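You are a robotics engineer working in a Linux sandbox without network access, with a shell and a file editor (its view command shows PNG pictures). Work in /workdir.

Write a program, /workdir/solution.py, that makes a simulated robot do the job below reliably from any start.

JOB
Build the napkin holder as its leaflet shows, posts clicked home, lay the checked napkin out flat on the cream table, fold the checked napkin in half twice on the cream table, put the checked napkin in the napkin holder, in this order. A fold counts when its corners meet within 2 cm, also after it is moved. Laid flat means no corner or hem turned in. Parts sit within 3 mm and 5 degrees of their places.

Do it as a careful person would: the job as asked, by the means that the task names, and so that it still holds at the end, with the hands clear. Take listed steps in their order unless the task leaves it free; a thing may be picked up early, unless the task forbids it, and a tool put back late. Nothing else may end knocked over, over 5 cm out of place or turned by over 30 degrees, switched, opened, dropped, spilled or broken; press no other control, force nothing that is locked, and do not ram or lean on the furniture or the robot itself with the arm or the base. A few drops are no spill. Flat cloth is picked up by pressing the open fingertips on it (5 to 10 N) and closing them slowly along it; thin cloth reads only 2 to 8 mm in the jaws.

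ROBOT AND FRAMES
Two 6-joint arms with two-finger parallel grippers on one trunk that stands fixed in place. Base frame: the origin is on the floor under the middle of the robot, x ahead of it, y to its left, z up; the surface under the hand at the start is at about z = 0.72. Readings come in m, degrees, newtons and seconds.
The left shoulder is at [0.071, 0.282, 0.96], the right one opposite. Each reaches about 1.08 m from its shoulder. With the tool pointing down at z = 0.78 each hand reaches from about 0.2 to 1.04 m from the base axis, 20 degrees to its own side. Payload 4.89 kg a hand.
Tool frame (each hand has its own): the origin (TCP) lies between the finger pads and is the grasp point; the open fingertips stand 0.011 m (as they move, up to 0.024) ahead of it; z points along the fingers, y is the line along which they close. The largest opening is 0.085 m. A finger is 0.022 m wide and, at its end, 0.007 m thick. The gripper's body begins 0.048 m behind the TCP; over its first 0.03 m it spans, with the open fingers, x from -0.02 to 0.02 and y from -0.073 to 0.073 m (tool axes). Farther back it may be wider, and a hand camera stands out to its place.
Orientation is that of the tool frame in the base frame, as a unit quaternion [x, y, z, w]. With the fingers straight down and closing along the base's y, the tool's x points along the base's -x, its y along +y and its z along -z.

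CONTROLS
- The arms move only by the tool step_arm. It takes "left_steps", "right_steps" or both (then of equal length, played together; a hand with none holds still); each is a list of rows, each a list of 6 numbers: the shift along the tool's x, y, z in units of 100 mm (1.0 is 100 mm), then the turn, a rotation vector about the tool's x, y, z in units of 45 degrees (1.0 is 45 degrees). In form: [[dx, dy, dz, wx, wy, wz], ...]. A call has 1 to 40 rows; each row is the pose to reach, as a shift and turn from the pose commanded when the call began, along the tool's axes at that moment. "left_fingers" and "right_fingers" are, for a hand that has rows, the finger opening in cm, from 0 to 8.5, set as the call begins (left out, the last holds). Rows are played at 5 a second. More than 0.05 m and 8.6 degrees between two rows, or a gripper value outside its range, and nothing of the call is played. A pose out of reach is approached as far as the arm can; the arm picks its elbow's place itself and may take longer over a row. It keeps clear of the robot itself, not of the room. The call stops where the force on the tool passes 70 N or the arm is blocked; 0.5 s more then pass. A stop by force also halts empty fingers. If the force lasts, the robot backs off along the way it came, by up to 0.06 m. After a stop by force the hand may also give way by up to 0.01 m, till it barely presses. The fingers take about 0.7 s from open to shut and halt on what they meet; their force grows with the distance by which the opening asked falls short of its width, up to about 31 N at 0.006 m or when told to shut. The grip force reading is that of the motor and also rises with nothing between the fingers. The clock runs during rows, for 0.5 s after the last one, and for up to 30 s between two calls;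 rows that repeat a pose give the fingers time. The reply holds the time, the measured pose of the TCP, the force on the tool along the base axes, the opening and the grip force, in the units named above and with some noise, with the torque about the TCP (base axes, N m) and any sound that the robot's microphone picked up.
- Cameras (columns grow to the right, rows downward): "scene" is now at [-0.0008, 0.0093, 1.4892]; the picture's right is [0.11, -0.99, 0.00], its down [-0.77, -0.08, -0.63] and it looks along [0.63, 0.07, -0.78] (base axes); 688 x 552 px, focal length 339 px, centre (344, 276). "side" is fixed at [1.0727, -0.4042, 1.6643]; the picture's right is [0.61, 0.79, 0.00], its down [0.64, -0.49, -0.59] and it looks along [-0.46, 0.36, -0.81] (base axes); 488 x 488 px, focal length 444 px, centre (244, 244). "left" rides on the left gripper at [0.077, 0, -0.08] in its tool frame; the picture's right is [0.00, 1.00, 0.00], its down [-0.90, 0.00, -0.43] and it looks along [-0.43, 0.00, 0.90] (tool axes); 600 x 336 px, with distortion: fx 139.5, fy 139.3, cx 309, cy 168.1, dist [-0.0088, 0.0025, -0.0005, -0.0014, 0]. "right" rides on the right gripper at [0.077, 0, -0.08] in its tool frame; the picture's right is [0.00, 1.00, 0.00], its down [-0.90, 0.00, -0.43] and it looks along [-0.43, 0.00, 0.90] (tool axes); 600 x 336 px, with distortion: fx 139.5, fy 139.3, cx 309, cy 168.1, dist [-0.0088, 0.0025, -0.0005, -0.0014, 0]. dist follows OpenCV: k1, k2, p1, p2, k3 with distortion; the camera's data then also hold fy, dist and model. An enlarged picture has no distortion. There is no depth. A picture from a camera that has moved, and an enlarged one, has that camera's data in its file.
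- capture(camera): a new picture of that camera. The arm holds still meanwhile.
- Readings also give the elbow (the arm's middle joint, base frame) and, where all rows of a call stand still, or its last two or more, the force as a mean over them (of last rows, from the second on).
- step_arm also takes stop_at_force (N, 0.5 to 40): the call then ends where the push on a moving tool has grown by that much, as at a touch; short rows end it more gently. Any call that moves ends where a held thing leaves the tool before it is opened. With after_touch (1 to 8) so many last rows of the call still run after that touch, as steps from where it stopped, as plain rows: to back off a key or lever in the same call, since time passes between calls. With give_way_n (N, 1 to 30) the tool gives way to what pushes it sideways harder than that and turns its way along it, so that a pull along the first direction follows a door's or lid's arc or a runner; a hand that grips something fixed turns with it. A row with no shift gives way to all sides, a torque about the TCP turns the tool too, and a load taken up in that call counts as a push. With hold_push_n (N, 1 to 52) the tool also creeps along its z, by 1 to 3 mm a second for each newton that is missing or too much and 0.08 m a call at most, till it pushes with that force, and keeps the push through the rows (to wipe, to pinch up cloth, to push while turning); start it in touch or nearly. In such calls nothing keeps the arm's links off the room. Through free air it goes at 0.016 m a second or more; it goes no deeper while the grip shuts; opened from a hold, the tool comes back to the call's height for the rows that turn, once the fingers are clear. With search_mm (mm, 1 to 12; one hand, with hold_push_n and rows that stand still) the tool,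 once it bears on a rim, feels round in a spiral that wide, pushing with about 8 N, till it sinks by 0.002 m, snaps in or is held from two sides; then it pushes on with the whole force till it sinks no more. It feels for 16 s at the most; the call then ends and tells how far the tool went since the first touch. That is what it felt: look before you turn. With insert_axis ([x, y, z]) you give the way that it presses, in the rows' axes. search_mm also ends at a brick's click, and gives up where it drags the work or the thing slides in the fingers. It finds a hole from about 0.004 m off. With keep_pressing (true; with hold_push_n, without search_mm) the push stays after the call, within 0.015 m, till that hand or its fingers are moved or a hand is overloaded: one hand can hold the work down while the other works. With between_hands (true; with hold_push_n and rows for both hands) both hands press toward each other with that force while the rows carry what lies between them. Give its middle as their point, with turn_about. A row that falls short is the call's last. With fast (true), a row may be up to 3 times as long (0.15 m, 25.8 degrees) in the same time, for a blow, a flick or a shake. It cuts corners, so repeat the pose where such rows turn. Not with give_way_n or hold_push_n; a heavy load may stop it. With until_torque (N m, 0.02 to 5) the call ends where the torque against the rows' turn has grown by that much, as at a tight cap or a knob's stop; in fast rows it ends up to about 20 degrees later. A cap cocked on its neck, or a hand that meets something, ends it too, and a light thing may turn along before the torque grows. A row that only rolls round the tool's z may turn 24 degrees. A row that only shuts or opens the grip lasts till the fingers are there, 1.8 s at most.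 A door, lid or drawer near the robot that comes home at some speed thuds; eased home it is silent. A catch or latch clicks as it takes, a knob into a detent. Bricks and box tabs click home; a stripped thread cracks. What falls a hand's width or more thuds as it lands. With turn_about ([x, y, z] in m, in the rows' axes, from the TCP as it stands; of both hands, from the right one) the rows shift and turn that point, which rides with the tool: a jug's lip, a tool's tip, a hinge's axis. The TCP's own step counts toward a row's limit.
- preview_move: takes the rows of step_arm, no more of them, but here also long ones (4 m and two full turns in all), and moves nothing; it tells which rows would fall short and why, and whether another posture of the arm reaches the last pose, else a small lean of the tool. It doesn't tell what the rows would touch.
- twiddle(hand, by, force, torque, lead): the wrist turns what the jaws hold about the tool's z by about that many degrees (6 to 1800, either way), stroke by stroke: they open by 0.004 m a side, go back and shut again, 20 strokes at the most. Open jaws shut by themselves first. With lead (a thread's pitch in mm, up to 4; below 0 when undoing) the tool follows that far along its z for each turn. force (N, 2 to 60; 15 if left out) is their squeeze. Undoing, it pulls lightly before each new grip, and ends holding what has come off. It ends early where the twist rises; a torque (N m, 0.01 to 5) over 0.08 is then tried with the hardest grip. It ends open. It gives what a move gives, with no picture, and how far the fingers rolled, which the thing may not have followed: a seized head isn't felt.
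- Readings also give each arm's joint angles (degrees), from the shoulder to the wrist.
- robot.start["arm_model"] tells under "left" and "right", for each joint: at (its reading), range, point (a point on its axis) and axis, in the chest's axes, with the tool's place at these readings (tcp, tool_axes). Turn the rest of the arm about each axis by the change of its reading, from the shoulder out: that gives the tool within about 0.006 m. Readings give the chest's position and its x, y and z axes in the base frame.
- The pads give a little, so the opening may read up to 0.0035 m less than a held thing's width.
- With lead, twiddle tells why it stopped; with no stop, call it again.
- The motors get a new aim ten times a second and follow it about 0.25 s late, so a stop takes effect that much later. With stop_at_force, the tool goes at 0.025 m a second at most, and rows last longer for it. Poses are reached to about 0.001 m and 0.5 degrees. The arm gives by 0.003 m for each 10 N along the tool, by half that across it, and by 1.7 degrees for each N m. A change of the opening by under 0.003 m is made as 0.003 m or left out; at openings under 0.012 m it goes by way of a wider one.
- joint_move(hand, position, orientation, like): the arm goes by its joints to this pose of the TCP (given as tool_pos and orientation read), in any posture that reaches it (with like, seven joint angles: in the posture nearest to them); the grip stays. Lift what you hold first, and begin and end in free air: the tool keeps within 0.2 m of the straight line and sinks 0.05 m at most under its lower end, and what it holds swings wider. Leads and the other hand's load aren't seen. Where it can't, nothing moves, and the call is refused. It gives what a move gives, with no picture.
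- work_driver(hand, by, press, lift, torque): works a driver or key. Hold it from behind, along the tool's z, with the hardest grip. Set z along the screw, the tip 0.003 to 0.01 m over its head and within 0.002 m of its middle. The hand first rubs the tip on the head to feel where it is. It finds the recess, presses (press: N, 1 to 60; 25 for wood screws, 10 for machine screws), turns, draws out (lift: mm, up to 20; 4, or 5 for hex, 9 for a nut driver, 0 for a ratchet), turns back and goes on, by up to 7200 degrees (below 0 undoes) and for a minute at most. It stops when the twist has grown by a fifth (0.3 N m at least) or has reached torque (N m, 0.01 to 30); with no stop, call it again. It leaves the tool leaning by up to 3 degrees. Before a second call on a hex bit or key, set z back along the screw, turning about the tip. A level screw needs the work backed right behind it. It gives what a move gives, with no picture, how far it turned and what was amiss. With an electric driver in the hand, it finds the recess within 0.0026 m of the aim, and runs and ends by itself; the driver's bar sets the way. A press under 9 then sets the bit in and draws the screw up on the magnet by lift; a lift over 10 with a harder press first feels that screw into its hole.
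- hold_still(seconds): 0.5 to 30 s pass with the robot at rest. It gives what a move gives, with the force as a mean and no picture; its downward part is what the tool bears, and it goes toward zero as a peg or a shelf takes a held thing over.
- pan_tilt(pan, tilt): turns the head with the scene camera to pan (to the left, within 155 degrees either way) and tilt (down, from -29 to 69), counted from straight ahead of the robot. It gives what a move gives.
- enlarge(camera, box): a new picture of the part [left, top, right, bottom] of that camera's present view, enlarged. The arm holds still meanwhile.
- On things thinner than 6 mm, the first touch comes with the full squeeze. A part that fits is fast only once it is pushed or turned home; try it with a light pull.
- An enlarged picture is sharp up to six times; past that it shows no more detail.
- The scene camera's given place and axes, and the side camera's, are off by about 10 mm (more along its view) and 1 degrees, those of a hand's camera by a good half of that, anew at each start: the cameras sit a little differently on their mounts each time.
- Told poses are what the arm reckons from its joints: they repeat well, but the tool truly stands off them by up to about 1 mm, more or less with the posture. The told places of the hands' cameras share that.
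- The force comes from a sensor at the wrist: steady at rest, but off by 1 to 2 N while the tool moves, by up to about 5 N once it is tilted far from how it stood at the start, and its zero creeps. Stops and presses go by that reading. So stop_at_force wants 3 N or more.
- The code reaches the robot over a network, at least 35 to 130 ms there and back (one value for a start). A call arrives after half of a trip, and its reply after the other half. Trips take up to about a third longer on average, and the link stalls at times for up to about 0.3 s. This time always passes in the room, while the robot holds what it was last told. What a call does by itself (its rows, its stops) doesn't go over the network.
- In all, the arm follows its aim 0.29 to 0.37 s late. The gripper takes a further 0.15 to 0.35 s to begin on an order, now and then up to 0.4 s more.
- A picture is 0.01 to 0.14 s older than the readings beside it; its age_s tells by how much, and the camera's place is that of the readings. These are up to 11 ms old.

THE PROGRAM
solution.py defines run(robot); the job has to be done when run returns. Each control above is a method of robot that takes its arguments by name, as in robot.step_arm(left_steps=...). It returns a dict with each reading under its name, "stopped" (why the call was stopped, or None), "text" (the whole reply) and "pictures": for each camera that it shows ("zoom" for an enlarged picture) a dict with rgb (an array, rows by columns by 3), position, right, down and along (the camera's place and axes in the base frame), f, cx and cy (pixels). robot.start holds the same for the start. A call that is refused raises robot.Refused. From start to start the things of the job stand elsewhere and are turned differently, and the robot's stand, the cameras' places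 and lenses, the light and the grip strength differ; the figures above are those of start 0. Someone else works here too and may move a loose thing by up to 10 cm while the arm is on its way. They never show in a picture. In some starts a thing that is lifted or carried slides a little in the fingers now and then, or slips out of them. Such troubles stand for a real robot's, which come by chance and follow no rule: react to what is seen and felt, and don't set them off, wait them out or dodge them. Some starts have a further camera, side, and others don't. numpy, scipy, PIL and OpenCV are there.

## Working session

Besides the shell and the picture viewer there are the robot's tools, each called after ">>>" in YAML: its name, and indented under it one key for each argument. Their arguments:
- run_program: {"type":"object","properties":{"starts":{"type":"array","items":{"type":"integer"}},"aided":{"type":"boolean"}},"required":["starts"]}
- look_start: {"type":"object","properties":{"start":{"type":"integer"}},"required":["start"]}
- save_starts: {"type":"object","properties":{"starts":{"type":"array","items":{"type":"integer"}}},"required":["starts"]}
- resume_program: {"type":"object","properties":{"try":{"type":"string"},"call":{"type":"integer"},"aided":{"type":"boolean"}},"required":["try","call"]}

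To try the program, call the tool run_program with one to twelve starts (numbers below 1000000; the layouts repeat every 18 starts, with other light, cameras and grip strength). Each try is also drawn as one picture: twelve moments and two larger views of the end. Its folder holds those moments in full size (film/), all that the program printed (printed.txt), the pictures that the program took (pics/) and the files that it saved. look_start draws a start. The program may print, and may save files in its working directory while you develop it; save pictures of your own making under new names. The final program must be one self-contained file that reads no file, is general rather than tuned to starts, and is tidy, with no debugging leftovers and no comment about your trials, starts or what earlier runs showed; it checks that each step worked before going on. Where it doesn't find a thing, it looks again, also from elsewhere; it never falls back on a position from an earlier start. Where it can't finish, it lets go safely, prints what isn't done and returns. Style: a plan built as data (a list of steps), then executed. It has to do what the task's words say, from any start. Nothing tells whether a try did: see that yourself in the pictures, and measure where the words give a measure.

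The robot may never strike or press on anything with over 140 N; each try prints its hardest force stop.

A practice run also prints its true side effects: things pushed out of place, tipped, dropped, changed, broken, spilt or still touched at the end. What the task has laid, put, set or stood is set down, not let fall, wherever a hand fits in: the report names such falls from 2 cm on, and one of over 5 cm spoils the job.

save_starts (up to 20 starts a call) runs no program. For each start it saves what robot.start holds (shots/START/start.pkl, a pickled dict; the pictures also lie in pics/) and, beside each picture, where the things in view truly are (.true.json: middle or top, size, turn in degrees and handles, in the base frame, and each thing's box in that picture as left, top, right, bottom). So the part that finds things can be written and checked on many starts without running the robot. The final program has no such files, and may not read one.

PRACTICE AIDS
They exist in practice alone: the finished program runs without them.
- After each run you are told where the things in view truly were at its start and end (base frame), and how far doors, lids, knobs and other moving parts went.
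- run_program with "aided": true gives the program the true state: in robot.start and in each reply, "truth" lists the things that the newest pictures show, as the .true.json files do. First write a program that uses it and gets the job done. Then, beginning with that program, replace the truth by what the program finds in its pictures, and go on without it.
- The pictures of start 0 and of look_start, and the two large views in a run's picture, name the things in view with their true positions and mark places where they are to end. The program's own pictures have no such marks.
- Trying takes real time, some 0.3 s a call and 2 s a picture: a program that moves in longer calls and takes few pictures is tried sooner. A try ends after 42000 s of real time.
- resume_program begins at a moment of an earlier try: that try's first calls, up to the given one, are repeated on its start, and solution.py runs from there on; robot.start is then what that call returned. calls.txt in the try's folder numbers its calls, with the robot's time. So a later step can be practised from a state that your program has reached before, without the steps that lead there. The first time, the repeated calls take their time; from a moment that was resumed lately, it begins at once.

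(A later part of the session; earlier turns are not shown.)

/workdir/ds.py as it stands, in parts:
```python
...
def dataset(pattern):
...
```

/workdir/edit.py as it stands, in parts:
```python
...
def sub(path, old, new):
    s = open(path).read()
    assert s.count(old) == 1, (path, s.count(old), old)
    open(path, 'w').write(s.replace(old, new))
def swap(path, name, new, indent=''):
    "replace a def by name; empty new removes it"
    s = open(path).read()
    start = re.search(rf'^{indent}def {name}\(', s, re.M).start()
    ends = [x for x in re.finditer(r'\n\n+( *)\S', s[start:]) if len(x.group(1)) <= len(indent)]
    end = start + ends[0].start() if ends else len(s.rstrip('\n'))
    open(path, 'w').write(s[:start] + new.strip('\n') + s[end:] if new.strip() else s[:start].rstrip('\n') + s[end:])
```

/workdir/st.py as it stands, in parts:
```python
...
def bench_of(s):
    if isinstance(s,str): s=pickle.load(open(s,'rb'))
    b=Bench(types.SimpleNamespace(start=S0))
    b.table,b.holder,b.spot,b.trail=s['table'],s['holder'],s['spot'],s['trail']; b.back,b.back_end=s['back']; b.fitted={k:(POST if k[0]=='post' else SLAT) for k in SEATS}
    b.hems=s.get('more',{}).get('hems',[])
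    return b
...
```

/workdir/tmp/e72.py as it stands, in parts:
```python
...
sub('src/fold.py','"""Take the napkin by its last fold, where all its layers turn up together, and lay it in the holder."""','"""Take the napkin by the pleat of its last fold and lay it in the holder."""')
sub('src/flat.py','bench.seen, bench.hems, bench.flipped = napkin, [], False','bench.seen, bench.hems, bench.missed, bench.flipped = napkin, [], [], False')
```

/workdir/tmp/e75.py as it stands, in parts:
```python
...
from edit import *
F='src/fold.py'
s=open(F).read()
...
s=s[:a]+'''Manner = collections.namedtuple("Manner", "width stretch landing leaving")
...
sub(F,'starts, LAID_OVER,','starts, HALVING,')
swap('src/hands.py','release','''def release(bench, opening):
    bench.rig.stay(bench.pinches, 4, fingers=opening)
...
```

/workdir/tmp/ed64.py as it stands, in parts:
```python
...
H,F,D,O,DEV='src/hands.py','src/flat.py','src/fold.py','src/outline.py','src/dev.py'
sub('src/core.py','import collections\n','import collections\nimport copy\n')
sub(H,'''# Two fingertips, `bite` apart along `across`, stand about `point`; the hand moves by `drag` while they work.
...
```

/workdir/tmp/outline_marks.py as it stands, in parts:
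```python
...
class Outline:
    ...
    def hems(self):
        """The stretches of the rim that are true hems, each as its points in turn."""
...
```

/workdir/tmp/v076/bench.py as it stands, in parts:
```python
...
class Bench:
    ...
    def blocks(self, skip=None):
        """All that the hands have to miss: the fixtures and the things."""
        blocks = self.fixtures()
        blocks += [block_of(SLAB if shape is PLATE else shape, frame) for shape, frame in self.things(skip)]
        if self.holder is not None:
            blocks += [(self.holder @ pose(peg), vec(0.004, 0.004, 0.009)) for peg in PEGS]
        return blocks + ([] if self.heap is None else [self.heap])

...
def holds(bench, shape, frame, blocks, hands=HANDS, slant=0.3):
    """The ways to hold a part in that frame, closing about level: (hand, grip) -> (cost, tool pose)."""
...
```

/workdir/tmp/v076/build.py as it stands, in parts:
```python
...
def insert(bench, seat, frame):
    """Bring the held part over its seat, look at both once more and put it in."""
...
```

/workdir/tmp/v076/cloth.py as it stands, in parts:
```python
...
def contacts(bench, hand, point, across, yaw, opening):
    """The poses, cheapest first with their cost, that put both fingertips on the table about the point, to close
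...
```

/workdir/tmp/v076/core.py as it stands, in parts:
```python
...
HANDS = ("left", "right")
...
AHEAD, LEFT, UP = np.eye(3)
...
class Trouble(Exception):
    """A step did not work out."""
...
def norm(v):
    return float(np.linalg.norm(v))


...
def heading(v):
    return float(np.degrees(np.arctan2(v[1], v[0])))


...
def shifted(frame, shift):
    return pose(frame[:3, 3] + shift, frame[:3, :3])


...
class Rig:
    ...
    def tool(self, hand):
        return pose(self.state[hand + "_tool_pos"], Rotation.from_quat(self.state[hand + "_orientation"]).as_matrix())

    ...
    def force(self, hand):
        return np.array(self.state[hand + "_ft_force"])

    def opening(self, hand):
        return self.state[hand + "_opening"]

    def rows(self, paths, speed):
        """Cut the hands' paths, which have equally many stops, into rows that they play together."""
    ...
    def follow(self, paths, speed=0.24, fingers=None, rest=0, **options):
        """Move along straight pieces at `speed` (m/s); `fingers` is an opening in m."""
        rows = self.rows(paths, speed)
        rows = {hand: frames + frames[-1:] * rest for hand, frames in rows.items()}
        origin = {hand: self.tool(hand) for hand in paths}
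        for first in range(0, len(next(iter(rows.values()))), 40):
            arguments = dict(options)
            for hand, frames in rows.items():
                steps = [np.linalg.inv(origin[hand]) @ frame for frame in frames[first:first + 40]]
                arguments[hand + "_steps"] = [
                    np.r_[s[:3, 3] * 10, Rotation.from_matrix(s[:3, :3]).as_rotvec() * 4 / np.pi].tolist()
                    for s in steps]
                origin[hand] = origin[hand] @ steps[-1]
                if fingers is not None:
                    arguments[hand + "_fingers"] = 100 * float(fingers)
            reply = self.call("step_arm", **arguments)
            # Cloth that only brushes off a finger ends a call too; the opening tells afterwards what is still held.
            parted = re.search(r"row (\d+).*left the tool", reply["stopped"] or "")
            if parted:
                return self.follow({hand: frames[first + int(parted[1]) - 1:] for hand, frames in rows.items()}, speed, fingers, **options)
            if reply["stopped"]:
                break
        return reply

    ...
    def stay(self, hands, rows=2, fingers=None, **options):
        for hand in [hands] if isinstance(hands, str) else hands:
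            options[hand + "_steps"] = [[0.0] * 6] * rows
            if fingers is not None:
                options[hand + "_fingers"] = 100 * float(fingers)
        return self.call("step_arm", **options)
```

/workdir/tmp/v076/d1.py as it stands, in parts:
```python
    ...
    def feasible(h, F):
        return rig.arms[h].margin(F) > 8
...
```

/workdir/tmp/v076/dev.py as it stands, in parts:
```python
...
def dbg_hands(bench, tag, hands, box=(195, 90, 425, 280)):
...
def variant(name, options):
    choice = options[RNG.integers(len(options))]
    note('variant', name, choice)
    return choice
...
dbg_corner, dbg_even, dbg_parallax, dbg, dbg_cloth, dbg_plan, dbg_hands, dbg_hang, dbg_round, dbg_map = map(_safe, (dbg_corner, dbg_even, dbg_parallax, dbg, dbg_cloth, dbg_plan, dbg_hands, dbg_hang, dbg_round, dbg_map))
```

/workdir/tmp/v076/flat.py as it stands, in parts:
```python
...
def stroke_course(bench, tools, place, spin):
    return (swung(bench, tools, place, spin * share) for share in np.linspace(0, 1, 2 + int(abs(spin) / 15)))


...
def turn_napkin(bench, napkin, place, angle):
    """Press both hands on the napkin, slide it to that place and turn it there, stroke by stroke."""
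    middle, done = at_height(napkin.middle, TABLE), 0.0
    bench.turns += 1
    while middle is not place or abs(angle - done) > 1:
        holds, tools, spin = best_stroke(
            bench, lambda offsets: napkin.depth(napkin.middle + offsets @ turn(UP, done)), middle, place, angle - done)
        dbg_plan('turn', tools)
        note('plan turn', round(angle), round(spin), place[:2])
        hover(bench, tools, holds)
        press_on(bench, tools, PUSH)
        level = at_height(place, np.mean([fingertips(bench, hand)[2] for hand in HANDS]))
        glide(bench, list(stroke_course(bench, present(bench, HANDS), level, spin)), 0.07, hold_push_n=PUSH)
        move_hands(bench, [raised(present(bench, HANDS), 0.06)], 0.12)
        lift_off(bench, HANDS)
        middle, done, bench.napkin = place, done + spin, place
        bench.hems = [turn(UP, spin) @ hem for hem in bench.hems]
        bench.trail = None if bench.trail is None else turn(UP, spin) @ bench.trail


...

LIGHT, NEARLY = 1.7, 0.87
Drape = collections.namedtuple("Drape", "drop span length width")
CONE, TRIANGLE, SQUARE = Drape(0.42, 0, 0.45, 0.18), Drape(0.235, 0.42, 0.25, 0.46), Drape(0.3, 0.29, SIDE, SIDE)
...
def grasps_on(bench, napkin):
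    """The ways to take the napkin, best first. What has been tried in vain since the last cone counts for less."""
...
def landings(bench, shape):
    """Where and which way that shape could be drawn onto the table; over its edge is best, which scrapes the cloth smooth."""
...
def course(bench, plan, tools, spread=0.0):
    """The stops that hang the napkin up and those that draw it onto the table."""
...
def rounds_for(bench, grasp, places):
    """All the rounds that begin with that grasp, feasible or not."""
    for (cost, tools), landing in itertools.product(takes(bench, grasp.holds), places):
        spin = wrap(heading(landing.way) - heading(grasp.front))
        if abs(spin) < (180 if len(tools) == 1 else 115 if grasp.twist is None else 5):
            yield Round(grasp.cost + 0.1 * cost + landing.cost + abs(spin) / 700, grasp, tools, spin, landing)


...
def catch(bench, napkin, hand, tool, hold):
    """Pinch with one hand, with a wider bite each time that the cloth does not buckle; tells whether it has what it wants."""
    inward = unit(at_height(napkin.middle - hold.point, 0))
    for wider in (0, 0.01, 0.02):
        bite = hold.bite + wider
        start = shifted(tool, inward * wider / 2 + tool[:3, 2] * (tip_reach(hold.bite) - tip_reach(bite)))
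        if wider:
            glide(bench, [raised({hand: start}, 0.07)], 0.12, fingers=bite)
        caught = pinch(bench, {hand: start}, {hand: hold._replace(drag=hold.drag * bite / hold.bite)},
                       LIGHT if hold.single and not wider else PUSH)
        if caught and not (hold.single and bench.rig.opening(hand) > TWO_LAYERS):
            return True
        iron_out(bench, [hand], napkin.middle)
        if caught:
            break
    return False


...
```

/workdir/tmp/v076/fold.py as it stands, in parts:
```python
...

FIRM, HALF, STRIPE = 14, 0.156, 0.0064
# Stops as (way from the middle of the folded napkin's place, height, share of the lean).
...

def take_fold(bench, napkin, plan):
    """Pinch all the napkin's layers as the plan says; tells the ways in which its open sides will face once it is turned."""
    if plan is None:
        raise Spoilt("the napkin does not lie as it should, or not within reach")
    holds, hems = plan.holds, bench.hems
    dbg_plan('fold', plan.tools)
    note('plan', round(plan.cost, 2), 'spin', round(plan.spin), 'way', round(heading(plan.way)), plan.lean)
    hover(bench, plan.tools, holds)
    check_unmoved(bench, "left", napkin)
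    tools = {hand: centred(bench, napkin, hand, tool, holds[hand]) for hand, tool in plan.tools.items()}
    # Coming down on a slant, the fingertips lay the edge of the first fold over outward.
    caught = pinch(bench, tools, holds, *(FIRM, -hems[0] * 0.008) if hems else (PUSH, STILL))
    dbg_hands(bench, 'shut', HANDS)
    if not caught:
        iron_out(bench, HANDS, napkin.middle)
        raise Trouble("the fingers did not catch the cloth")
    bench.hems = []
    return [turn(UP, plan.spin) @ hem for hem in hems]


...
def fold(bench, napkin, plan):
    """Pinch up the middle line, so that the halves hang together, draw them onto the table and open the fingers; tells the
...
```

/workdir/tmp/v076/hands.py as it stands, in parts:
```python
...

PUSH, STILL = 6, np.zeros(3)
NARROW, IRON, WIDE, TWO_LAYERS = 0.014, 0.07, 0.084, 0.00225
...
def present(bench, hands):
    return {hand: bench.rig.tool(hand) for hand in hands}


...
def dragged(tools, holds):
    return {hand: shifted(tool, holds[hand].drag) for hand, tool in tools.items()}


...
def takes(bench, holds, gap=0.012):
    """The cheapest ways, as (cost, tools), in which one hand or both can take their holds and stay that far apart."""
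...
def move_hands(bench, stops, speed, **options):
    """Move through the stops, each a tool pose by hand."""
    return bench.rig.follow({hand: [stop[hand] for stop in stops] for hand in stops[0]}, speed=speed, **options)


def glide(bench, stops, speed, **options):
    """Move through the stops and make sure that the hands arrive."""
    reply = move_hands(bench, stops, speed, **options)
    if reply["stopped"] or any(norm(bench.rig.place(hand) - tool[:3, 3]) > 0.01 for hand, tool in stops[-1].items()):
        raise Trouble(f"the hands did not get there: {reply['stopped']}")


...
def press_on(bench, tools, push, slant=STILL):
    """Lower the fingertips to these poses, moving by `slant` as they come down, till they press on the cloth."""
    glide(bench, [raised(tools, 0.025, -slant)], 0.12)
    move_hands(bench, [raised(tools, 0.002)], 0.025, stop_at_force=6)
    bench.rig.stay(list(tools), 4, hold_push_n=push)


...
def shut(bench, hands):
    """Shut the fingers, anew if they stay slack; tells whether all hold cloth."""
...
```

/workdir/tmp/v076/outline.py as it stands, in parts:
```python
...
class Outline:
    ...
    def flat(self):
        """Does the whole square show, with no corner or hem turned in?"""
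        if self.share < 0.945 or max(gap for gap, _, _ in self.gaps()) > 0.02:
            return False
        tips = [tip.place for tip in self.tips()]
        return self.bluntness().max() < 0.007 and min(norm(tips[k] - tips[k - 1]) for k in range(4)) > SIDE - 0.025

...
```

```bash
cd /workdir; cat edit.py; cat st.py | head -60; cat ds.py; cat tmp/tr.py; sed -n 1,140p src/bench.py
```

```text
"dev: small source editing helpers"
import re
def sub(path, old, new):
    s = open(path).read()
    assert s.count(old) == 1, (path, s.count(old), old)
    open(path, 'w').write(s.replace(old, new))
def swap(path, name, new, indent=''):
    "replace a def by name; empty new removes it"
    s = open(path).read()
    start = re.search(rf'^{indent}def {name}\(', s, re.M).start()
    ends = [x for x in re.finditer(r'\n\n+( *)\S', s[start:]) if len(x.group(1)) <= len(indent)]
    end = start + ends[0].start() if ends else len(s.rstrip('\n'))
    open(path, 'w').write(s[:start] + new.strip('\n') + s[end:] if new.strip() else s[:start].rstrip('\n') + s[end:])
"recorded state -> bench"
import sys; sys.path.insert(0,'/workdir')
import ds,types,time,pickle,cv2,glob
from ds import *
G=load('core','eye','fit','find','outline','bench','build','hands','room','flat','fold'); G['variant']=lambda n,o:o[0]; G['note']=lambda *a:None; ds.g.update(G); globals().update(G)
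S0=pickle.load(open('/workdir/shots/0/start.pkl','rb'))
def bench_of(s):
    if isinstance(s,str): s=pickle.load(open(s,'rb'))
    b=Bench(types.SimpleNamespace(start=S0))
    b.table,b.holder,b.spot,b.trail=s['table'],s['holder'],s['spot'],s['trail']; b.back,b.back_end=s['back']; b.fitted={k:(POST if k[0]=='post' else SLAT) for k in SEATS}
    b.hems=s.get('more',{}).get('hems',[])
    return b
def layouts():
    "one bench per layout"
    out={s%18:bench_of(sorted(glob.glob(f'/workdir/runs/062_start{s}/d*_state.pk'))[0]) for s in range(84,96)}
    for f in sorted(glob.glob('/workdir/runs/0[6-9]*_start*/'),reverse=True):
        k=int(f.split('start')[1].split('/')[0].split('_')[0])%18; p=sorted(glob.glob(f+'d*_state.pk'))
        if k not in out and p:
            try: out[k]=bench_of(p[0])
            except Exception: pass
    return dict(sorted(out.items()))
def synth(c,yaw,a=.331,b=.331):
    plan=Plan(c,.45,.002,TABLE+.003); L=(plan.grid()-c)@turn(UP,yaw); m=(abs(L[...,0])<a/2+.002)&(abs(L[...,1])<b/2+.002)
    return Outline(plan,m,(m&((abs(wrap(L[...,0],.083))<.003)|(abs(wrap(L[...,1],.083))<.003))&(np.abs(L[...,:2]).max(-1)<.162)&(np.abs(L[...,:2]).min(-1)<.12)).astype(np.float32))
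"""dev: dataset of traced napkins"""
from lib import *
import numpy as np,cv2,glob,pickle,os
g=load('core','eye','fit','find','outline')
def dataset(pattern):
    out=[]
    for f in sorted(glob.glob(pattern)):
        try: s=pickle.load(open(f.replace('_cloth.pkl','_state.pk'),'rb'))
        except Exception: continue
        if s['middle'] is None or s['truth'] is None: continue
        v,_=reload_view(g,f)
        H=np.linalg.inv(s['holder']) if s['holder'] is not None else None
        n,whole=g['trace'](v,g['at_height'](s['middle'],.732 if np.abs(g['apply'](H,s['middle'])[:2]).max()<.127 else .72),lambda p:(g['inside'](s['table'],p)>-0.02)&~((p[...,0]>s['back'][0]+.01)&(p[...,1]<s['back'][1]-.03)))
        if n is None or not whole: continue
        out.append((f.split('/')[-2][1:]+':'+os.path.basename(f)[1:4],n,v,np.array(s['truth']['own_corners']),s))
    return out
def ortho(n,v,half=0.21,k=1.5):
    im=np.nan_to_num(n.plan.draw(v,v.rgb.astype(np.float32))); c=n.plan.cells(n.middle).astype(int); h=int(half/n.plan.cell)
    im=cv2.resize(np.ascontiguousarray(im[c[0]-h:c[0]+h,c[1]-h:c[1]+h][::-1,::-1]),None,fx=k,fy=k,interpolation=cv2.INTER_CUBIC).clip(0,255).astype(np.uint8)
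    px=lambda p:tuple(((c+h-1-n.plan.cells(p))[::-1]*k+k/2).astype(int).tolist())
    return im,px
import sys; sys.path.insert(0,'/workdir')
from st import *
import re
D=[]
for run in ('063','064','065','076'):
    for d in sorted(glob.glob(f'runs/{run}_*')):
        nxt={}; k=None
        for l in open(d+'/log.txt'):
            l=l[6:].strip(); m=re.match(r'cloth (\d+) \S+ a=(\S+)',l)
            if m:
                if k: nxt[k]+=' ->'+m[2]
                k=int(m[1]); nxt[k]=''
            elif k and l.startswith('plan'): nxt[k]+=' '+' '.join(l.split()[1:3])
            elif k and l.startswith('pinch'): nxt[k]+=' o%d'%(eval(l[6:])[0][0]*1e4)
            elif k and l.startswith('TROUBLE'): nxt[k]+='!'
        for k in nxt:
            s=pickle.load(open(f'{d}/d{k:03d}_state.pk','rb'))
            if not s['truth']: continue
            c=np.array(s['truth']['own_corners']); a,b=norm(c[0]-c[2]),norm(c[1]-c[3])
            if min(a,b)<.1 and max(a,b)>.34 and s['truth']['lies_open']>.3:
                ap=0 if a<b else 1; h=abs(np.cross(unit(c[1-ap]-c[3-ap]),(c[ap]+c[ap+2])/2-c[1-ap])[2])
                if h<.12: continue
                for name,n,v,c,s in dataset(f'{d}/d{k:03d}_cloth.pkl'):
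                    longest=max((direction(a) for a in range(0,180,10)),key=lambda w:np.ptp(n.rim@w)); ends=[n.tip(w) for w in (longest,-longest)]
                    up=unit(np.cross(UP,ends[0].place-ends[1].place)); up*=np.sign(up@(n.middle-ends[0].place)); apex=n.tip(up)
                    print(run+d[-3:],k,'L%d'%(int(d.split('start')[1])%18),'ap%d sep%3.0f h%3.0f sh%2.0f ch%3.0f up%3.0f a%3.0f'%(ap,1000*min(a,b),1000*h,100*n.share,1000*norm(ends[0].place-ends[1].place),1000*(apex.place-ends[0].place)@up,apex.angle),[int(1000*norm(apex.place-e.place)) for e in ends],'in%d'%(1000*inside(s['table'],c).min()),nxt[k])


# ---------------------------------------------------------------- the work place and the ways through it

def block(middle, half, axes=None):
    return pose(middle, axes), np.asarray(half, float)


def block_of(shape, frame):
    return frame @ pose(shape.middle), shape.half


def room_around(balls, blocks):
    """The least distance between balls, rows of (middle, radius), and blocks."""
    frames, halves = np.array([b[0] for b in blocks]), np.array([b[1] for b in blocks])
    beyond = np.abs((balls[:, :3] - frames[:, None, :3, 3]) @ frames[:, :3, :3]) - halves[:, None]
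    return float((np.linalg.norm(np.maximum(beyond, 0), axis=2) + np.minimum(beyond.max(2), 0) - balls[:, 3]).min())


@functools.cache
def hand_balls(opening):
    """Balls that fill the hand and its camera; the larger ones are oversized to keep them farther off."""
    tip, y = tip_reach(opening), opening / 2
    half = [(x, y + 0.0035, tip - z, 0.0035) for x in (-0.008, 0, 0.008) for z in (0.003, 0.011)]
    half += [(x, y + 0.007, tip - z, 0.007) for x in (-0.004, 0.004) for z in (0.021, 0.033)]
    half += [(0, y + 0.016, tip - 0.052, 0.016), (0, 0.045 + opening / 8, -0.064, 0.024), (0, 0.015, -0.068, 0.024)]
    middle = [(0, 0, -0.105, 0.048), (0, 0, -0.15, 0.052), (0, 0, -0.2, 0.055), (0.083, 0, -0.09, 0.027)]
    return np.array(half + [(x, -y, z, r) for x, y, z, r in half] + middle)


class Part:
    def __init__(self, shape, frame):
        self.shape, self.frame = shape, frame

    @property
    def place(self):
        return self.frame[:3, 3]


class Load:
    """A part in a hand: `frame` is its frame in the tool's, `origin` where it was taken from."""

    def __init__(self, part, hand, grip, place):
        self.shape, self.origin, self.hand, self.grip = part.shape, part.frame, hand, grip
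        self.frame = pose(place * (1, 0, 1), grip.frame[:3, :3].T)

    def tool(self, frame):
        """The tool pose that puts the part in that frame."""
        return frame @ np.linalg.inv(self.frame)


class Bench:
    """What is known of the table and the things on it; moves the hands past them."""

    def __init__(self, robot):
        self.rig = Rig(robot)
        self.eyes = {hand: Eye(self.rig, hand) for hand in HANDS}
        self.holder = self.table = self.heap = self.load = None
        self.back, self.back_end = 2.0, 2.0
        self.spot = self.berth = self.napkin = self.seen = self.trail = self.onward = None
        self.hems, self.pinches, self.rounds, self.missed = [], [], [], []
        self.turns, self.nearly, self.flipped = 0, 0, False
        self.fitted, self.loose, self.clicked = {}, [], set()

    def things(self, skip=None):
        """The plate and the parts, as (shape, frame)."""
        if self.holder is None:
            return []
        return ([(PLATE, self.holder)] + [(shape, self.holder @ SEATS[seat]) for seat, shape in self.fitted.items()]
                + [(part.shape, part.frame) for part in self.loose if part is not skip])

    def fixtures(self):
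        """The table, the robot's stand and trunk, and whatever stands behind the work and beside the table."""
        lean = turn((0, 1, 0), 30)
        blocks = [block((1, 0, TABLE - 1), (2, 2, 1)), block((-0.1, 0, 0.4), (0.28, 0.7, 0.4)), block((-0.2, 0, 0.5), (0.25, 0.06, 1)),
                  block(vec(self.back, self.back_end - 2, TABLE) + lean[:, 0], (1, 2, 0.33), lean)]
        if self.table is not None:
            (near, _, _), (far, left, _) = self.table.min(0), self.table.max(0)
            blocks += [block((near + 1, left + 1.12, TABLE), (1, 1, 0.2)), block((far + 1.01, 0, TABLE + 1.11), (1, 3, 1))]
        return blocks

    def blocks(self, skip=None):
        """All that the hands have to miss: the fixtures and the things."""
        blocks = self.fixtures()
        blocks += [block_of(SLAB if shape is PLATE else shape, frame) for shape, frame in self.things(skip)]
        if self.holder is not None:
            blocks += [(self.holder @ pose(peg), vec(0.004, 0.004, 0.009)) for peg in PEGS]
        return blocks + ([] if self.heap is None else [self.heap])

    def carries(self, hand):
        return self.load is not None and self.load.hand == hand

    def room(self, hand, tool, opening, blocks, loaded=False):
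        """The least distance of hand and wrist from the blocks; below 0 also where the arm can't take the pose."""
        arm = self.rig.arms[hand]
        if arm.margin(tool) < 4:
            return -1.0
        balls = hand_balls(round(opening, 3)).copy()
        if loaded and self.carries(hand):
            balls = np.r_[balls, np.insert(apply(self.load.frame, self.load.shape.hull), 3, 0.009, axis=1)]
        balls[:, :3] = apply(tool, balls[:, :3])
        other_arm = block(arm.root * (1, -1, 1) + (0.09, 0, 0.24), (0.13, 0.14, 0.35))
        return room_around(np.r_[balls, np.c_[arm.solve(tool)[1][2:], np.full(3, 0.075)]], blocks + [other_arm])

    def passable(self, hand, stops, blocks):
        for begin, end in zip(stops, stops[1:]):
            between, angle = self.rig.arms[hand].line(begin, end)
            count = 2 + int(max(norm(end[:3, 3] - begin[:3, 3]) / 0.025, angle / 8))
            if min(self.room(hand, between(k / count), 0.06, blocks, True) for k in range(1, count)) < 0:
                return False
        return True

    def ways(self, hand, here, goal):
        """The stops between two poses, by ever higher ways; a part is carried low where it can be."""
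        arm = self.rig.arms[hand]
        if self.carries(hand):
            yield [here, shifted(goal, UP * (here - goal)[2, 3])]
            yield [here, goal]
        for height in (0.83, 0.92, 1.05):
            first, last = (shifted(frame, UP * max(0, height - frame[2, 3])) for frame in (here, goal))
            yield [first, last]
            out = direction(heading((first + last)[:3, 3] - 2 * arm.root))
            yield [first, pose(at_height(arm.root + out * 0.5, height + 0.05), facing((arm.yaw(first) + arm.yaw(last)) / 2)), last]

    def travel(self, hand, goal, fingers=None, speed=0.24):
        """Up, across and down to the goal, by the lowest way that is free."""
        here, blocks = self.rig.tool(hand), self.blocks()
        stops = next((stops for stops in self.ways(hand, here, goal) if self.passable(hand, stops, blocks)), None)
        if stops is None:
            raise Trouble(f"no free way for the {hand} hand")
        stops = [b for a, b in zip([here] + stops, stops + [goal]) if not np.allclose(a, b)]
        reply = self.rig.move(hand, *stops or [goal], fingers=fingers, speed=speed)
        if reply["stopped"] or norm(self.rig.place(hand) - goal[:3, 3]) > 0.01:
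            raise Trouble(f"the {hand} hand did not get there: {reply['stopped']}")

    def park(self, hand):
        spot = vec(0.33, SIDES[hand] * 0.75, 1.08)
        if norm(self.rig.place(hand) - spot) > 0.05:
            self.travel(hand, pose(spot, facing(SIDES[hand] * 20)))
```

```bash
cd /workdir; cat > tmp/ed1.py <<'EOF'
import sys; sys.path.insert(0,'/workdir')
from edit import *
# 2
sub('src/core.py', "            if parted:\n", "            if parted and count > 1:\n")
sub('src/core.py', """        origin = {hand: self.tool(hand) for hand in paths}
        for first in range(0, len(next(iter(rows.values()))), 40):""", """        origin, count = {hand: self.tool(hand) for hand in paths}, max(map(len, rows.values()))
        for first in range(0, count, 40):""")
# 1, 3
swap('src/hands.py', 'pinch', '''
def pinch(bench, holds, push):
    """Gather the cloth under the pressing fingertips into a pleat, take the weight off them and shut them; tells whether all
    have caught it. The lowest layer is held only if they shut before they rise."""
    rig = bench.rig
    longest, bench.pinches = max(norm(hold.drag) for hold in holds.values()), sorted({*bench.pinches, *holds})
    if move_hands(bench, [dragged(present(bench, holds), holds)], max(longest / 4, 0.001),
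                  rest=1 if longest else 4, fingers=min(hold.end for hold in holds.values()), hold_push_n=push)["stopped"]:
        raise Trouble("the fingers met something hard while they shut")
    if push == FIRM:
        rig.stay(list(holds), 3, fingers=0)
    rig.follow({hand: [shifted(rig.tool(hand), UP * (0.00065 * max(rig.force(hand)[2] - 1.5, push - 2)
                                                     + (hold.single and variant('lift', (0.003, 0.007)))))] for hand, hold in holds.items()})
    return shut(bench, holds)
''')
sub('src/hands.py', "PUSH, STILL = 6, np.zeros(3)", "LIGHT, PUSH, FIRM, STILL = 1.7, 6, 14, np.zeros(3)")
sub('src/flat.py', "LIGHT, NEARLY = 1.7, 0.87", "NEARLY = 0.87")
sub('src/fold.py', "FIRM, HALF, STRIPE = 14, 0.156, 0.0064", "HALF, STRIPE = 0.156, 0.0064")
sub('src/flat.py', """        caught = pinch(bench, {hand: start}, {hand: hold._replace(drag=hold.drag * bite / hold.bite)},
                       LIGHT if hold.single and not wider else PUSH)
""", """        push = LIGHT if hold.single and not wider else PUSH
        press_on(bench, {hand: start}, push)
        caught = pinch(bench, {hand: hold._replace(drag=hold.drag * bite / hold.bite)}, push)
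""")
sub('src/fold.py', '''def take_fold(bench''', '''def pinch_halves(bench, tools, holds):
    """Pinch both layers of the halved napkin, anew while the hand at its hems has only one; tells whether both hands hold it."""
    hem = bench.hems[0]
    at_hem = max(holds, key=lambda hand: holds[hand].point @ hem)
    # Coming down on a slant, the fingertips lay the edge of the first fold over outward.
    press_on(bench, tools, FIRM, -hem * 0.008)
    for tries_left in (2, 1, 0):
        caught = pinch(bench, holds, FIRM)
        if caught and bench.rig.opening(at_hem) > TWO_LAYERS or not tries_left:
            return caught
        dbg_hands(bench, 'thin', [at_hem])
        bench.rig.stay(HANDS, 5, hold_push_n=FIRM)
        bench.rig.stay(HANDS, 6, fingers=holds[at_hem].bite, hold_push_n=FIRM)


def take_fold(bench''')
sub('src/fold.py', """    # Coming down on a slant, the fingertips lay the edge of the first fold over outward.
    caught = pinch(bench, tools, holds, *(FIRM, -hems[0] * 0.008) if hems else (PUSH, STILL))
""", """    if hems:
        caught = pinch_halves(bench, tools, holds)
    else:
        press_on(bench, tools, PUSH)
        caught = pinch(bench, holds, PUSH)
""")
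# 6
sub('src/flat.py', """        glide(bench, list(stroke_course(bench, present(bench, HANDS), level, spin)), 0.07, hold_push_n=PUSH)
""", """        if move_hands(bench, list(stroke_course(bench, present(bench, HANDS), level, spin)), 0.07, hold_push_n=PUSH)["stopped"]:
            raise Trouble("the hands met something while they turned the napkin")
""")
EOF
python3 tmp/ed1.py; grep -h -B3 "did not get there" runs/076_*/log.txt | cut -c1-420 | head -40
```

```text
#672 t=1294.1 real=2983 step_arm {'stop_at_force': 6, 'left_steps': 5, 'right_steps': 5} | l [0.5536, 0.0704, 0.746] F[-1.0, -0.8, 1.1] o=0.0144 g=0.1 | r [0.7078, 0.027, 0.7481] F[0.4, -0.7, -0.5] o=0.0137 g=0.0 
#673 t=1295.6 real=2988 step_arm {'hold_push_n': 6, 'left_steps': 4, 'right_steps': 4} | l [0.5537, 0.0702, 0.7455] F[-1.0, -0.4, 5.3] o=0.0144 g=0.5 | r [0.7082, 0.0287, 0.7476] F[0.0, -0.9, 4.9] o=0.0137 g=0.2 
#674 t=1298.5 real=3007 step_arm {'hold_push_n': 6, 'left_steps': 11, 'right_steps': 11} | l [0.617, 0.1283, 0.7455] F[-2.2, -1.4, 4.5] o=0.0144 g=0.0 | r [0.6401, -0.0227, 0.7473] F[6.4, -0.6, 25.7] o=0.0137 g=0.0 
   >> TROUBLE the hands did not get there: None
--
#119 t=212.1 real=214 step_arm {'right_steps': 3} | r [0.3673, 0.035, 0.8286] F[-0.9, -0.8, -0.5] o=0.0408 g=0.1 
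   >> STEP slide the left slat in 214
#120 t=215.2 real=216 step_arm {'right_steps': 19} | r [0.3451, -0.4174, 0.9744] F[-0.6, -0.9, -0.3] o=0.0408 g=0.2 right hand out of reach, approached as far as the arm can: row 12 (row 12: the arm would meet the robot's body; short by 0.029 m and 2.0 degrees)
   >> TROUBLE the right hand did not get there: None
--
#377 t=704.1 real=1162 step_arm {'stop_at_force': 6, 'left_steps': 5, 'right_steps': 5} | l [0.6876, 0.0332, 0.7467] F[0.0, -0.9, 2.1] o=0.0148 g=0.3 | r [0.8404, -0.0157, 0.7484] F[0.7, 0.2, 0.1] o=0.0139 g=0.1 
#378 t=705.6 real=1173 step_arm {'hold_push_n': 6, 'left_steps': 4, 'right_steps': 4} | l [0.6877, 0.0331, 0.7463] F[-0.8, 0.0, 6.3] o=0.0148 g=1.0 | r [0.841, -0.0138, 0.7479] F[1.8, -1.1, 5.5] o=0.0139 g=0.0 
#379 t=708.6 real=1195 step_arm {'hold_push_n': 6, 'left_steps': 11, 'right_steps': 11} | l [0.7477, 0.0875, 0.7462] F[-2.5, -0.9, 6.6] o=0.0145 g=0.1 | r [0.777, -0.0621, 0.7476] F[8.5, 1.8, 27.6] o=0.0139 g=0.2 
   >> TROUBLE the hands did not get there: None
--
#328 t=576.8 real=871 step_arm {'stop_at_force': 6, 'left_steps': 5, 'right_steps': 5} | l [0.6876, 0.0401, 0.7465] F[0.0, 0.6, 0.6] o=0.0139 g=0.4 | r [0.8412, -0.0034, 0.7489] F[1.1, 1.3, 1.5] o=0.0143 g=0.1 
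#329 t=578.3 real=881 step_arm {'hold_push_n': 6, 'left_steps': 4, 'right_steps': 4} | l [0.6877, 0.0401, 0.746] F[-1.1, 1.2, 6.4] o=0.0143 g=0.2 | r [0.8418, -0.0016, 0.7481] F[0.1, 0.0, 6.5] o=0.0143 g=0.0 
#330 t=581.2 real=907 step_arm {'hold_push_n': 6, 'left_steps': 11, 'right_steps': 11} | l [0.7517, 0.0983, 0.7462] F[-1.1, -0.6, 4.8] o=0.0139 g=0.1 | r [0.7741, -0.0531, 0.7475] F[7.0, 1.0, 24.6] o=0.0143 g=0.1 
   >> TROUBLE the hands did not get there: None
--
#764 t=1592.9 real=3344 step_arm {'stop_at_force': 6, 'left_steps': 5, 'right_steps': 5} | l [0.7846, 0.0596, 0.7483] F[0.4, -0.2, 0.1] o=0.0144 g=0.0 | r [0.6307, 0.0126, 0.7458] F[1.1, 0.8, 0.2] o=0.0137 g=0.1 
#765 t=1594.3 real=3351 step_arm {'hold_push_n': 6, 'left_steps': 4, 'right_steps': 4} | l [0.7849, 0.0582, 0.7472] F[-0.9, 0.3, 5.7] o=0.0144 g=0.3 | r [0.6311, 0.0128, 0.7456] F[-0.6, -0.3, 6.0] o=0.0137 g=0.3 
#766 t=1597.3 real=3368 step_arm {'hold_push_n': 6, 'left_steps': 11, 'right_steps': 11} | l [0.7192, 0.1079, 0.7472] F[7.5, -1.0, 24.4] o=0.0148 g=0.9 | r [0.6931, -0.0425, 0.7456] F[-1.2, 0.9, 6.1] o=0.0137 g=0.0 
   >> TROUBLE the hands did not get there: None
--
#360 t=645.8 real=1318 step_arm {'stop_at_force': 6, 'left_steps': 5, 'right_steps': 5} | l [0.5511, 0.0547, 0.7465] F[0.7, -0.5, 1.8] o=0.0139 g=0.1 | r [0.5421, -0.1056, 0.748] F[-0.6, -2.6, 2.3] o=0.0144 g=0.0 
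#361 t=647.3 real=1327 step_arm {'hold_push_n': 6, 'left_steps': 4, 'right_steps': 4} | l [0.5513, 0.0546, 0.7462] F[-0.5, 0.3, 7.5] o=0.0139 g=0.2 | r [0.5424, -0.1058, 0.7479] F[-1.4, -2.3, 5.2] o=0.0144 g=0.1 
#362 t=650.6 real=1348 step_arm {'hold_push_n': 6, 'left_steps': 13, 'right_steps': 13} | l [0.5633, 0.0217, 0.7466] F[1.8, 1.0, 6.8] o=0.0137 g=0.1 | r [0.6635, -0.0989, 0.7635] F[-0.4, -1.7, -0.2] o=0.0144 g=0.1 
   >> TROUBLE the hands did not get there: None
--
#562 t=1084.2 real=2561 step_arm {'stop_at_force': 6, 'left_steps': 5, 'right_steps': 5} | l [0.72, 0.2013, 0.7483] F[0.2, 0.1, -0.2] o=0.0135 g=0.0 | r [0.5682, 0.1512, 0.7464] F[0.1, -0.2, 2.3] o=0.0143 g=0.0 
#563 t=1085.7 real=2566 step_arm {'hold_push_n': 6, 'left_steps': 4, 'right_steps': 4} | l [0.721, 0.2, 0.7481] F[-0.9, -0.2, 6.0] o=0.0135 g=0.3 | r [0.5684, 0.1511, 0.7461] F[0.0, -0.7, 6.5] o=0.0148 g=0.6 
#564 t=1088.6 real=2578 step_arm {'hold_push_n': 6, 'left_steps': 11, 'right_steps': 11} | l [0.6585, 0.2488, 0.7477] F[7.2, -1.4, 28.5] o=0.0143 g=0.8 | r [0.6266, 0.0967, 0.746] F[-0.8, 0.2, 6.2] o=0.0143 g=0.0 
   >> TROUBLE the hands did not get there: None
```

```bash
cd /workdir; cat > tmp/d139.py <<'EOF'
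import sys; sys.path.insert(0,'/workdir')
from st import *
(name,n,v,c,s),=dataset('runs/076_start139/d077_cloth.pkl'); b=bench_of(s); b.rounds=[TRIANGLE]
print(n.share,c, s['more']['turns'], s['more']['missed'])
places=list(landings(b,SQUARE)); print(len(places), sorted({(round(heading(l.way)),l.scraped) for l in places}))
for g in grasps_on(b,n):
    if g.shape is SQUARE:
        R=list(rounds_for(b,g,places)); ok=0
        for plan in R[:200]:
            tools=dragged(plan.tools,g.holds); ok+=feasible(b,plan,tools,itertools.chain(*course(b,plan,tools,.01)),b.blocks())
        print(round(g.cost,2),g.twist,{h:x.point[:2].round(2).tolist() for h,x in g.holds.items()},[len(contacts(b,h,x)) for h,x in g.holds.items()],len(takes(b,g.holds)),len(R),ok)
EOF
python3 tmp/d139.py; grep -n "cloth 77" -A8 runs/076_start139/log.txt | cut -c1-200
```

```text
0.4312483456704484 [[ 0.903 -0.191  0.723]
 [ 0.749  0.035  0.74 ]
 [ 0.918  0.252  0.732]
 [ 0.728  0.012  0.728]] 0 []
75 [(-90, False), (0, False), (0, True), (90, False), (180, False)]
0.99 None {'left': [0.77, 0.01], 'right': [0.91, -0.18]} [16, 18] 4 108 0
1.08 None {'left': [0.92, 0.22], 'right': [0.77, 0.01]} [14, 14] 4 108 0
1.17 48.86593314265244 {'left': [0.72, -0.05], 'right': [0.96, -0.06]} [14, 4] 2 36 0
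1.17 48.86593314265244 {'left': [0.96, -0.06], 'right': [0.72, -0.05]} [2, 18] 0 0 0
1.23 138.86593314265247 {'left': [0.87, 0.21], 'right': [0.86, -0.03]} [18, 10] 4 120 4
1.32 -141.34649788635548 {'left': [0.85, 0.1], 'right': [0.86, -0.16]} [14, 16] 4 120 0
709:   >> cloth 77 #461 a=0.431 box=0.456x0.210 open=0.43 top=0.74  d=[274, 275, 306, 268, 443, 33] z=[3, 20, 12, 8]
710-   >> round [('l', [0.761, 0.015], -2, 0)]
711-   >> plan cone 3.98 3.7   b push 6 spin 92 way -90 run 0.09 [0.8186 0.0299]
712-#462 t=1050.8 real=2088 step_arm {'left_steps': 21, 'left_fingers': 5.0} | l [0.7608, 0.013, 0.8411] F[0.5, 0.0, 1.6] o=0.05 g=0.0 
713-#463 t=1052.3 real=2089 step_arm {'left_steps': 4} | l [0.7614, 0.0152, 0.7662] F[0.4, 0.3, 1.0] o=0.05 g=0.1 
714-#464 t=1054.1 real=2093 step_arm {'stop_at_force': 6, 'left_steps': 5} | l [0.7622, 0.0148, 0.7431] F[0.1, -0.3, 2.1] o=0.05 g=0.5 
715-#465 t=1055.6 real=2098 step_arm {'hold_push_n': 6, 'left_steps': 4} | l [0.7621, 0.0144, 0.7425] F[-0.4, -0.1, 5.3] o=0.05 g=0.8 
716-#466 t=1059.5 real=2116 step_arm {'hold_push_n': 6, 'left_steps': 5, 'left_fingers': 0.8} | l [0.7624, 0.0146, 0.7459] F[1.5, 0.4, 6.8] o=0.006 g=1.5 
717-#467 t=1060.5 real=2120 step_arm {'left_steps': 1} | l [0.7615, 0.0144, 0.7468] F[0.3, -0.2, 1.5] o=0.0056 g=0.2 
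```

```bash
cd /workdir; grep -n "def touching" -A8 src/*.py | head -30; grep -n "def tip_reach" -A5 src/fit.py src/find.py src/bench.py; grep -h -B9 "the hands did not get there" runs/076_*/log.txt | grep ">> turn\|>> plan" | cut -c1-200; grep -h -B1 "the hands did not get there" runs/076_*/log.txt | grep "^#" | cut -c200-
```

```text
src/bench.py:187:def touching(point, axes, opening=0.0):
src/bench.py-188-    """The tool pose whose fingertips stand over the point, with their lowest edge at its height."""
src/bench.py-189-    drop = 0.011 * abs(axes[2, 0]) + (opening / 2 + 0.007) * abs(axes[2, 1])
src/bench.py-190-    return pose(point + UP * drop - axes[:, 2] * tip_reach(opening), axes)
src/bench.py-191-
src/bench.py-192-
src/bench.py-193-def area(middle, half, height=0.05):
src/bench.py-194-    """The corners of a box that stands on the table."""
src/bench.py-195-    return at_height(middle, TABLE + height / 2) + SIGNS * (half, half, height / 2)
--
src/cloth.py:114:def touching(point, axes, opening=0.0):
src/cloth.py-115-    """The tool pose whose fingertips stand over the point, with their lowest edge at its height."""
src/cloth.py-116-    drop = 0.011 * abs(axes[2, 0]) + (opening / 2 + 0.007) * abs(axes[2, 1])
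src/cloth.py-117-    return pose(point + UP * drop - axes[:, 2] * tip_reach(opening), axes)
src/cloth.py-118-
src/cloth.py-119-
src/cloth.py-120-def fingertips(bench, hand):
src/cloth.py-121-    return apply(bench.rig.tool(hand), UP * tip_reach(bench.rig.opening(hand)))
src/cloth.py-122-
src/fit.py:144:def tip_reach(opening):
src/fit.py-145-    """How far the fingertips stand ahead of the TCP."""
src/fit.py-146-    return float(np.interp(opening, (0.02, 0.035, 0.045, 0.06, 0.07, 0.085), (TIP, 0.0235, 0.022, 0.019, 0.016, 0.011)))
src/fit.py-147-
src/fit.py-148-
src/fit.py-149-@functools.cache
   >> turn [('l', [0.554, 0.07], 75, 0), ('r', [0.708, 0.027], 75, 28)]
   >> plan turn -139 -69 [0.6307 0.0492]
   >> turn [('l', [0.687, 0.033], 73, 0), ('r', [0.84, -0.015], 73, 28)]
   >> plan turn -131 -66 [0.7639 0.0096]
   >> turn [('l', [0.688, 0.04], 75, 0), ('r', [0.842, -0.003], 75, 28)]
   >> plan turn -140 -70 [0.7649 0.0192]
   >> turn [('l', [0.784, 0.059], -74, 28), ('r', [0.631, 0.013], -74, 0)]
   >> plan turn 135 68 [0.7078 0.0353]
   >> turn [('l', [0.552, 0.054], -3, 0), ('r', [0.542, -0.106], -3, 28)]
   >> plan turn 91 46 [ 0.6204 -0.0339]
   >> turn [('l', [0.72, 0.202], -72, 28), ('r', [0.568, 0.151], -72, 0)]
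   >> plan turn 128 64 [0.6444 0.1755]
 o=0.0137 g=0.0 
=0.0139 g=0.2 
=0.0143 g=0.1 
 o=0.0137 g=0.0 
o=0.0144 g=0.1 
=0.0143 g=0.0 
```

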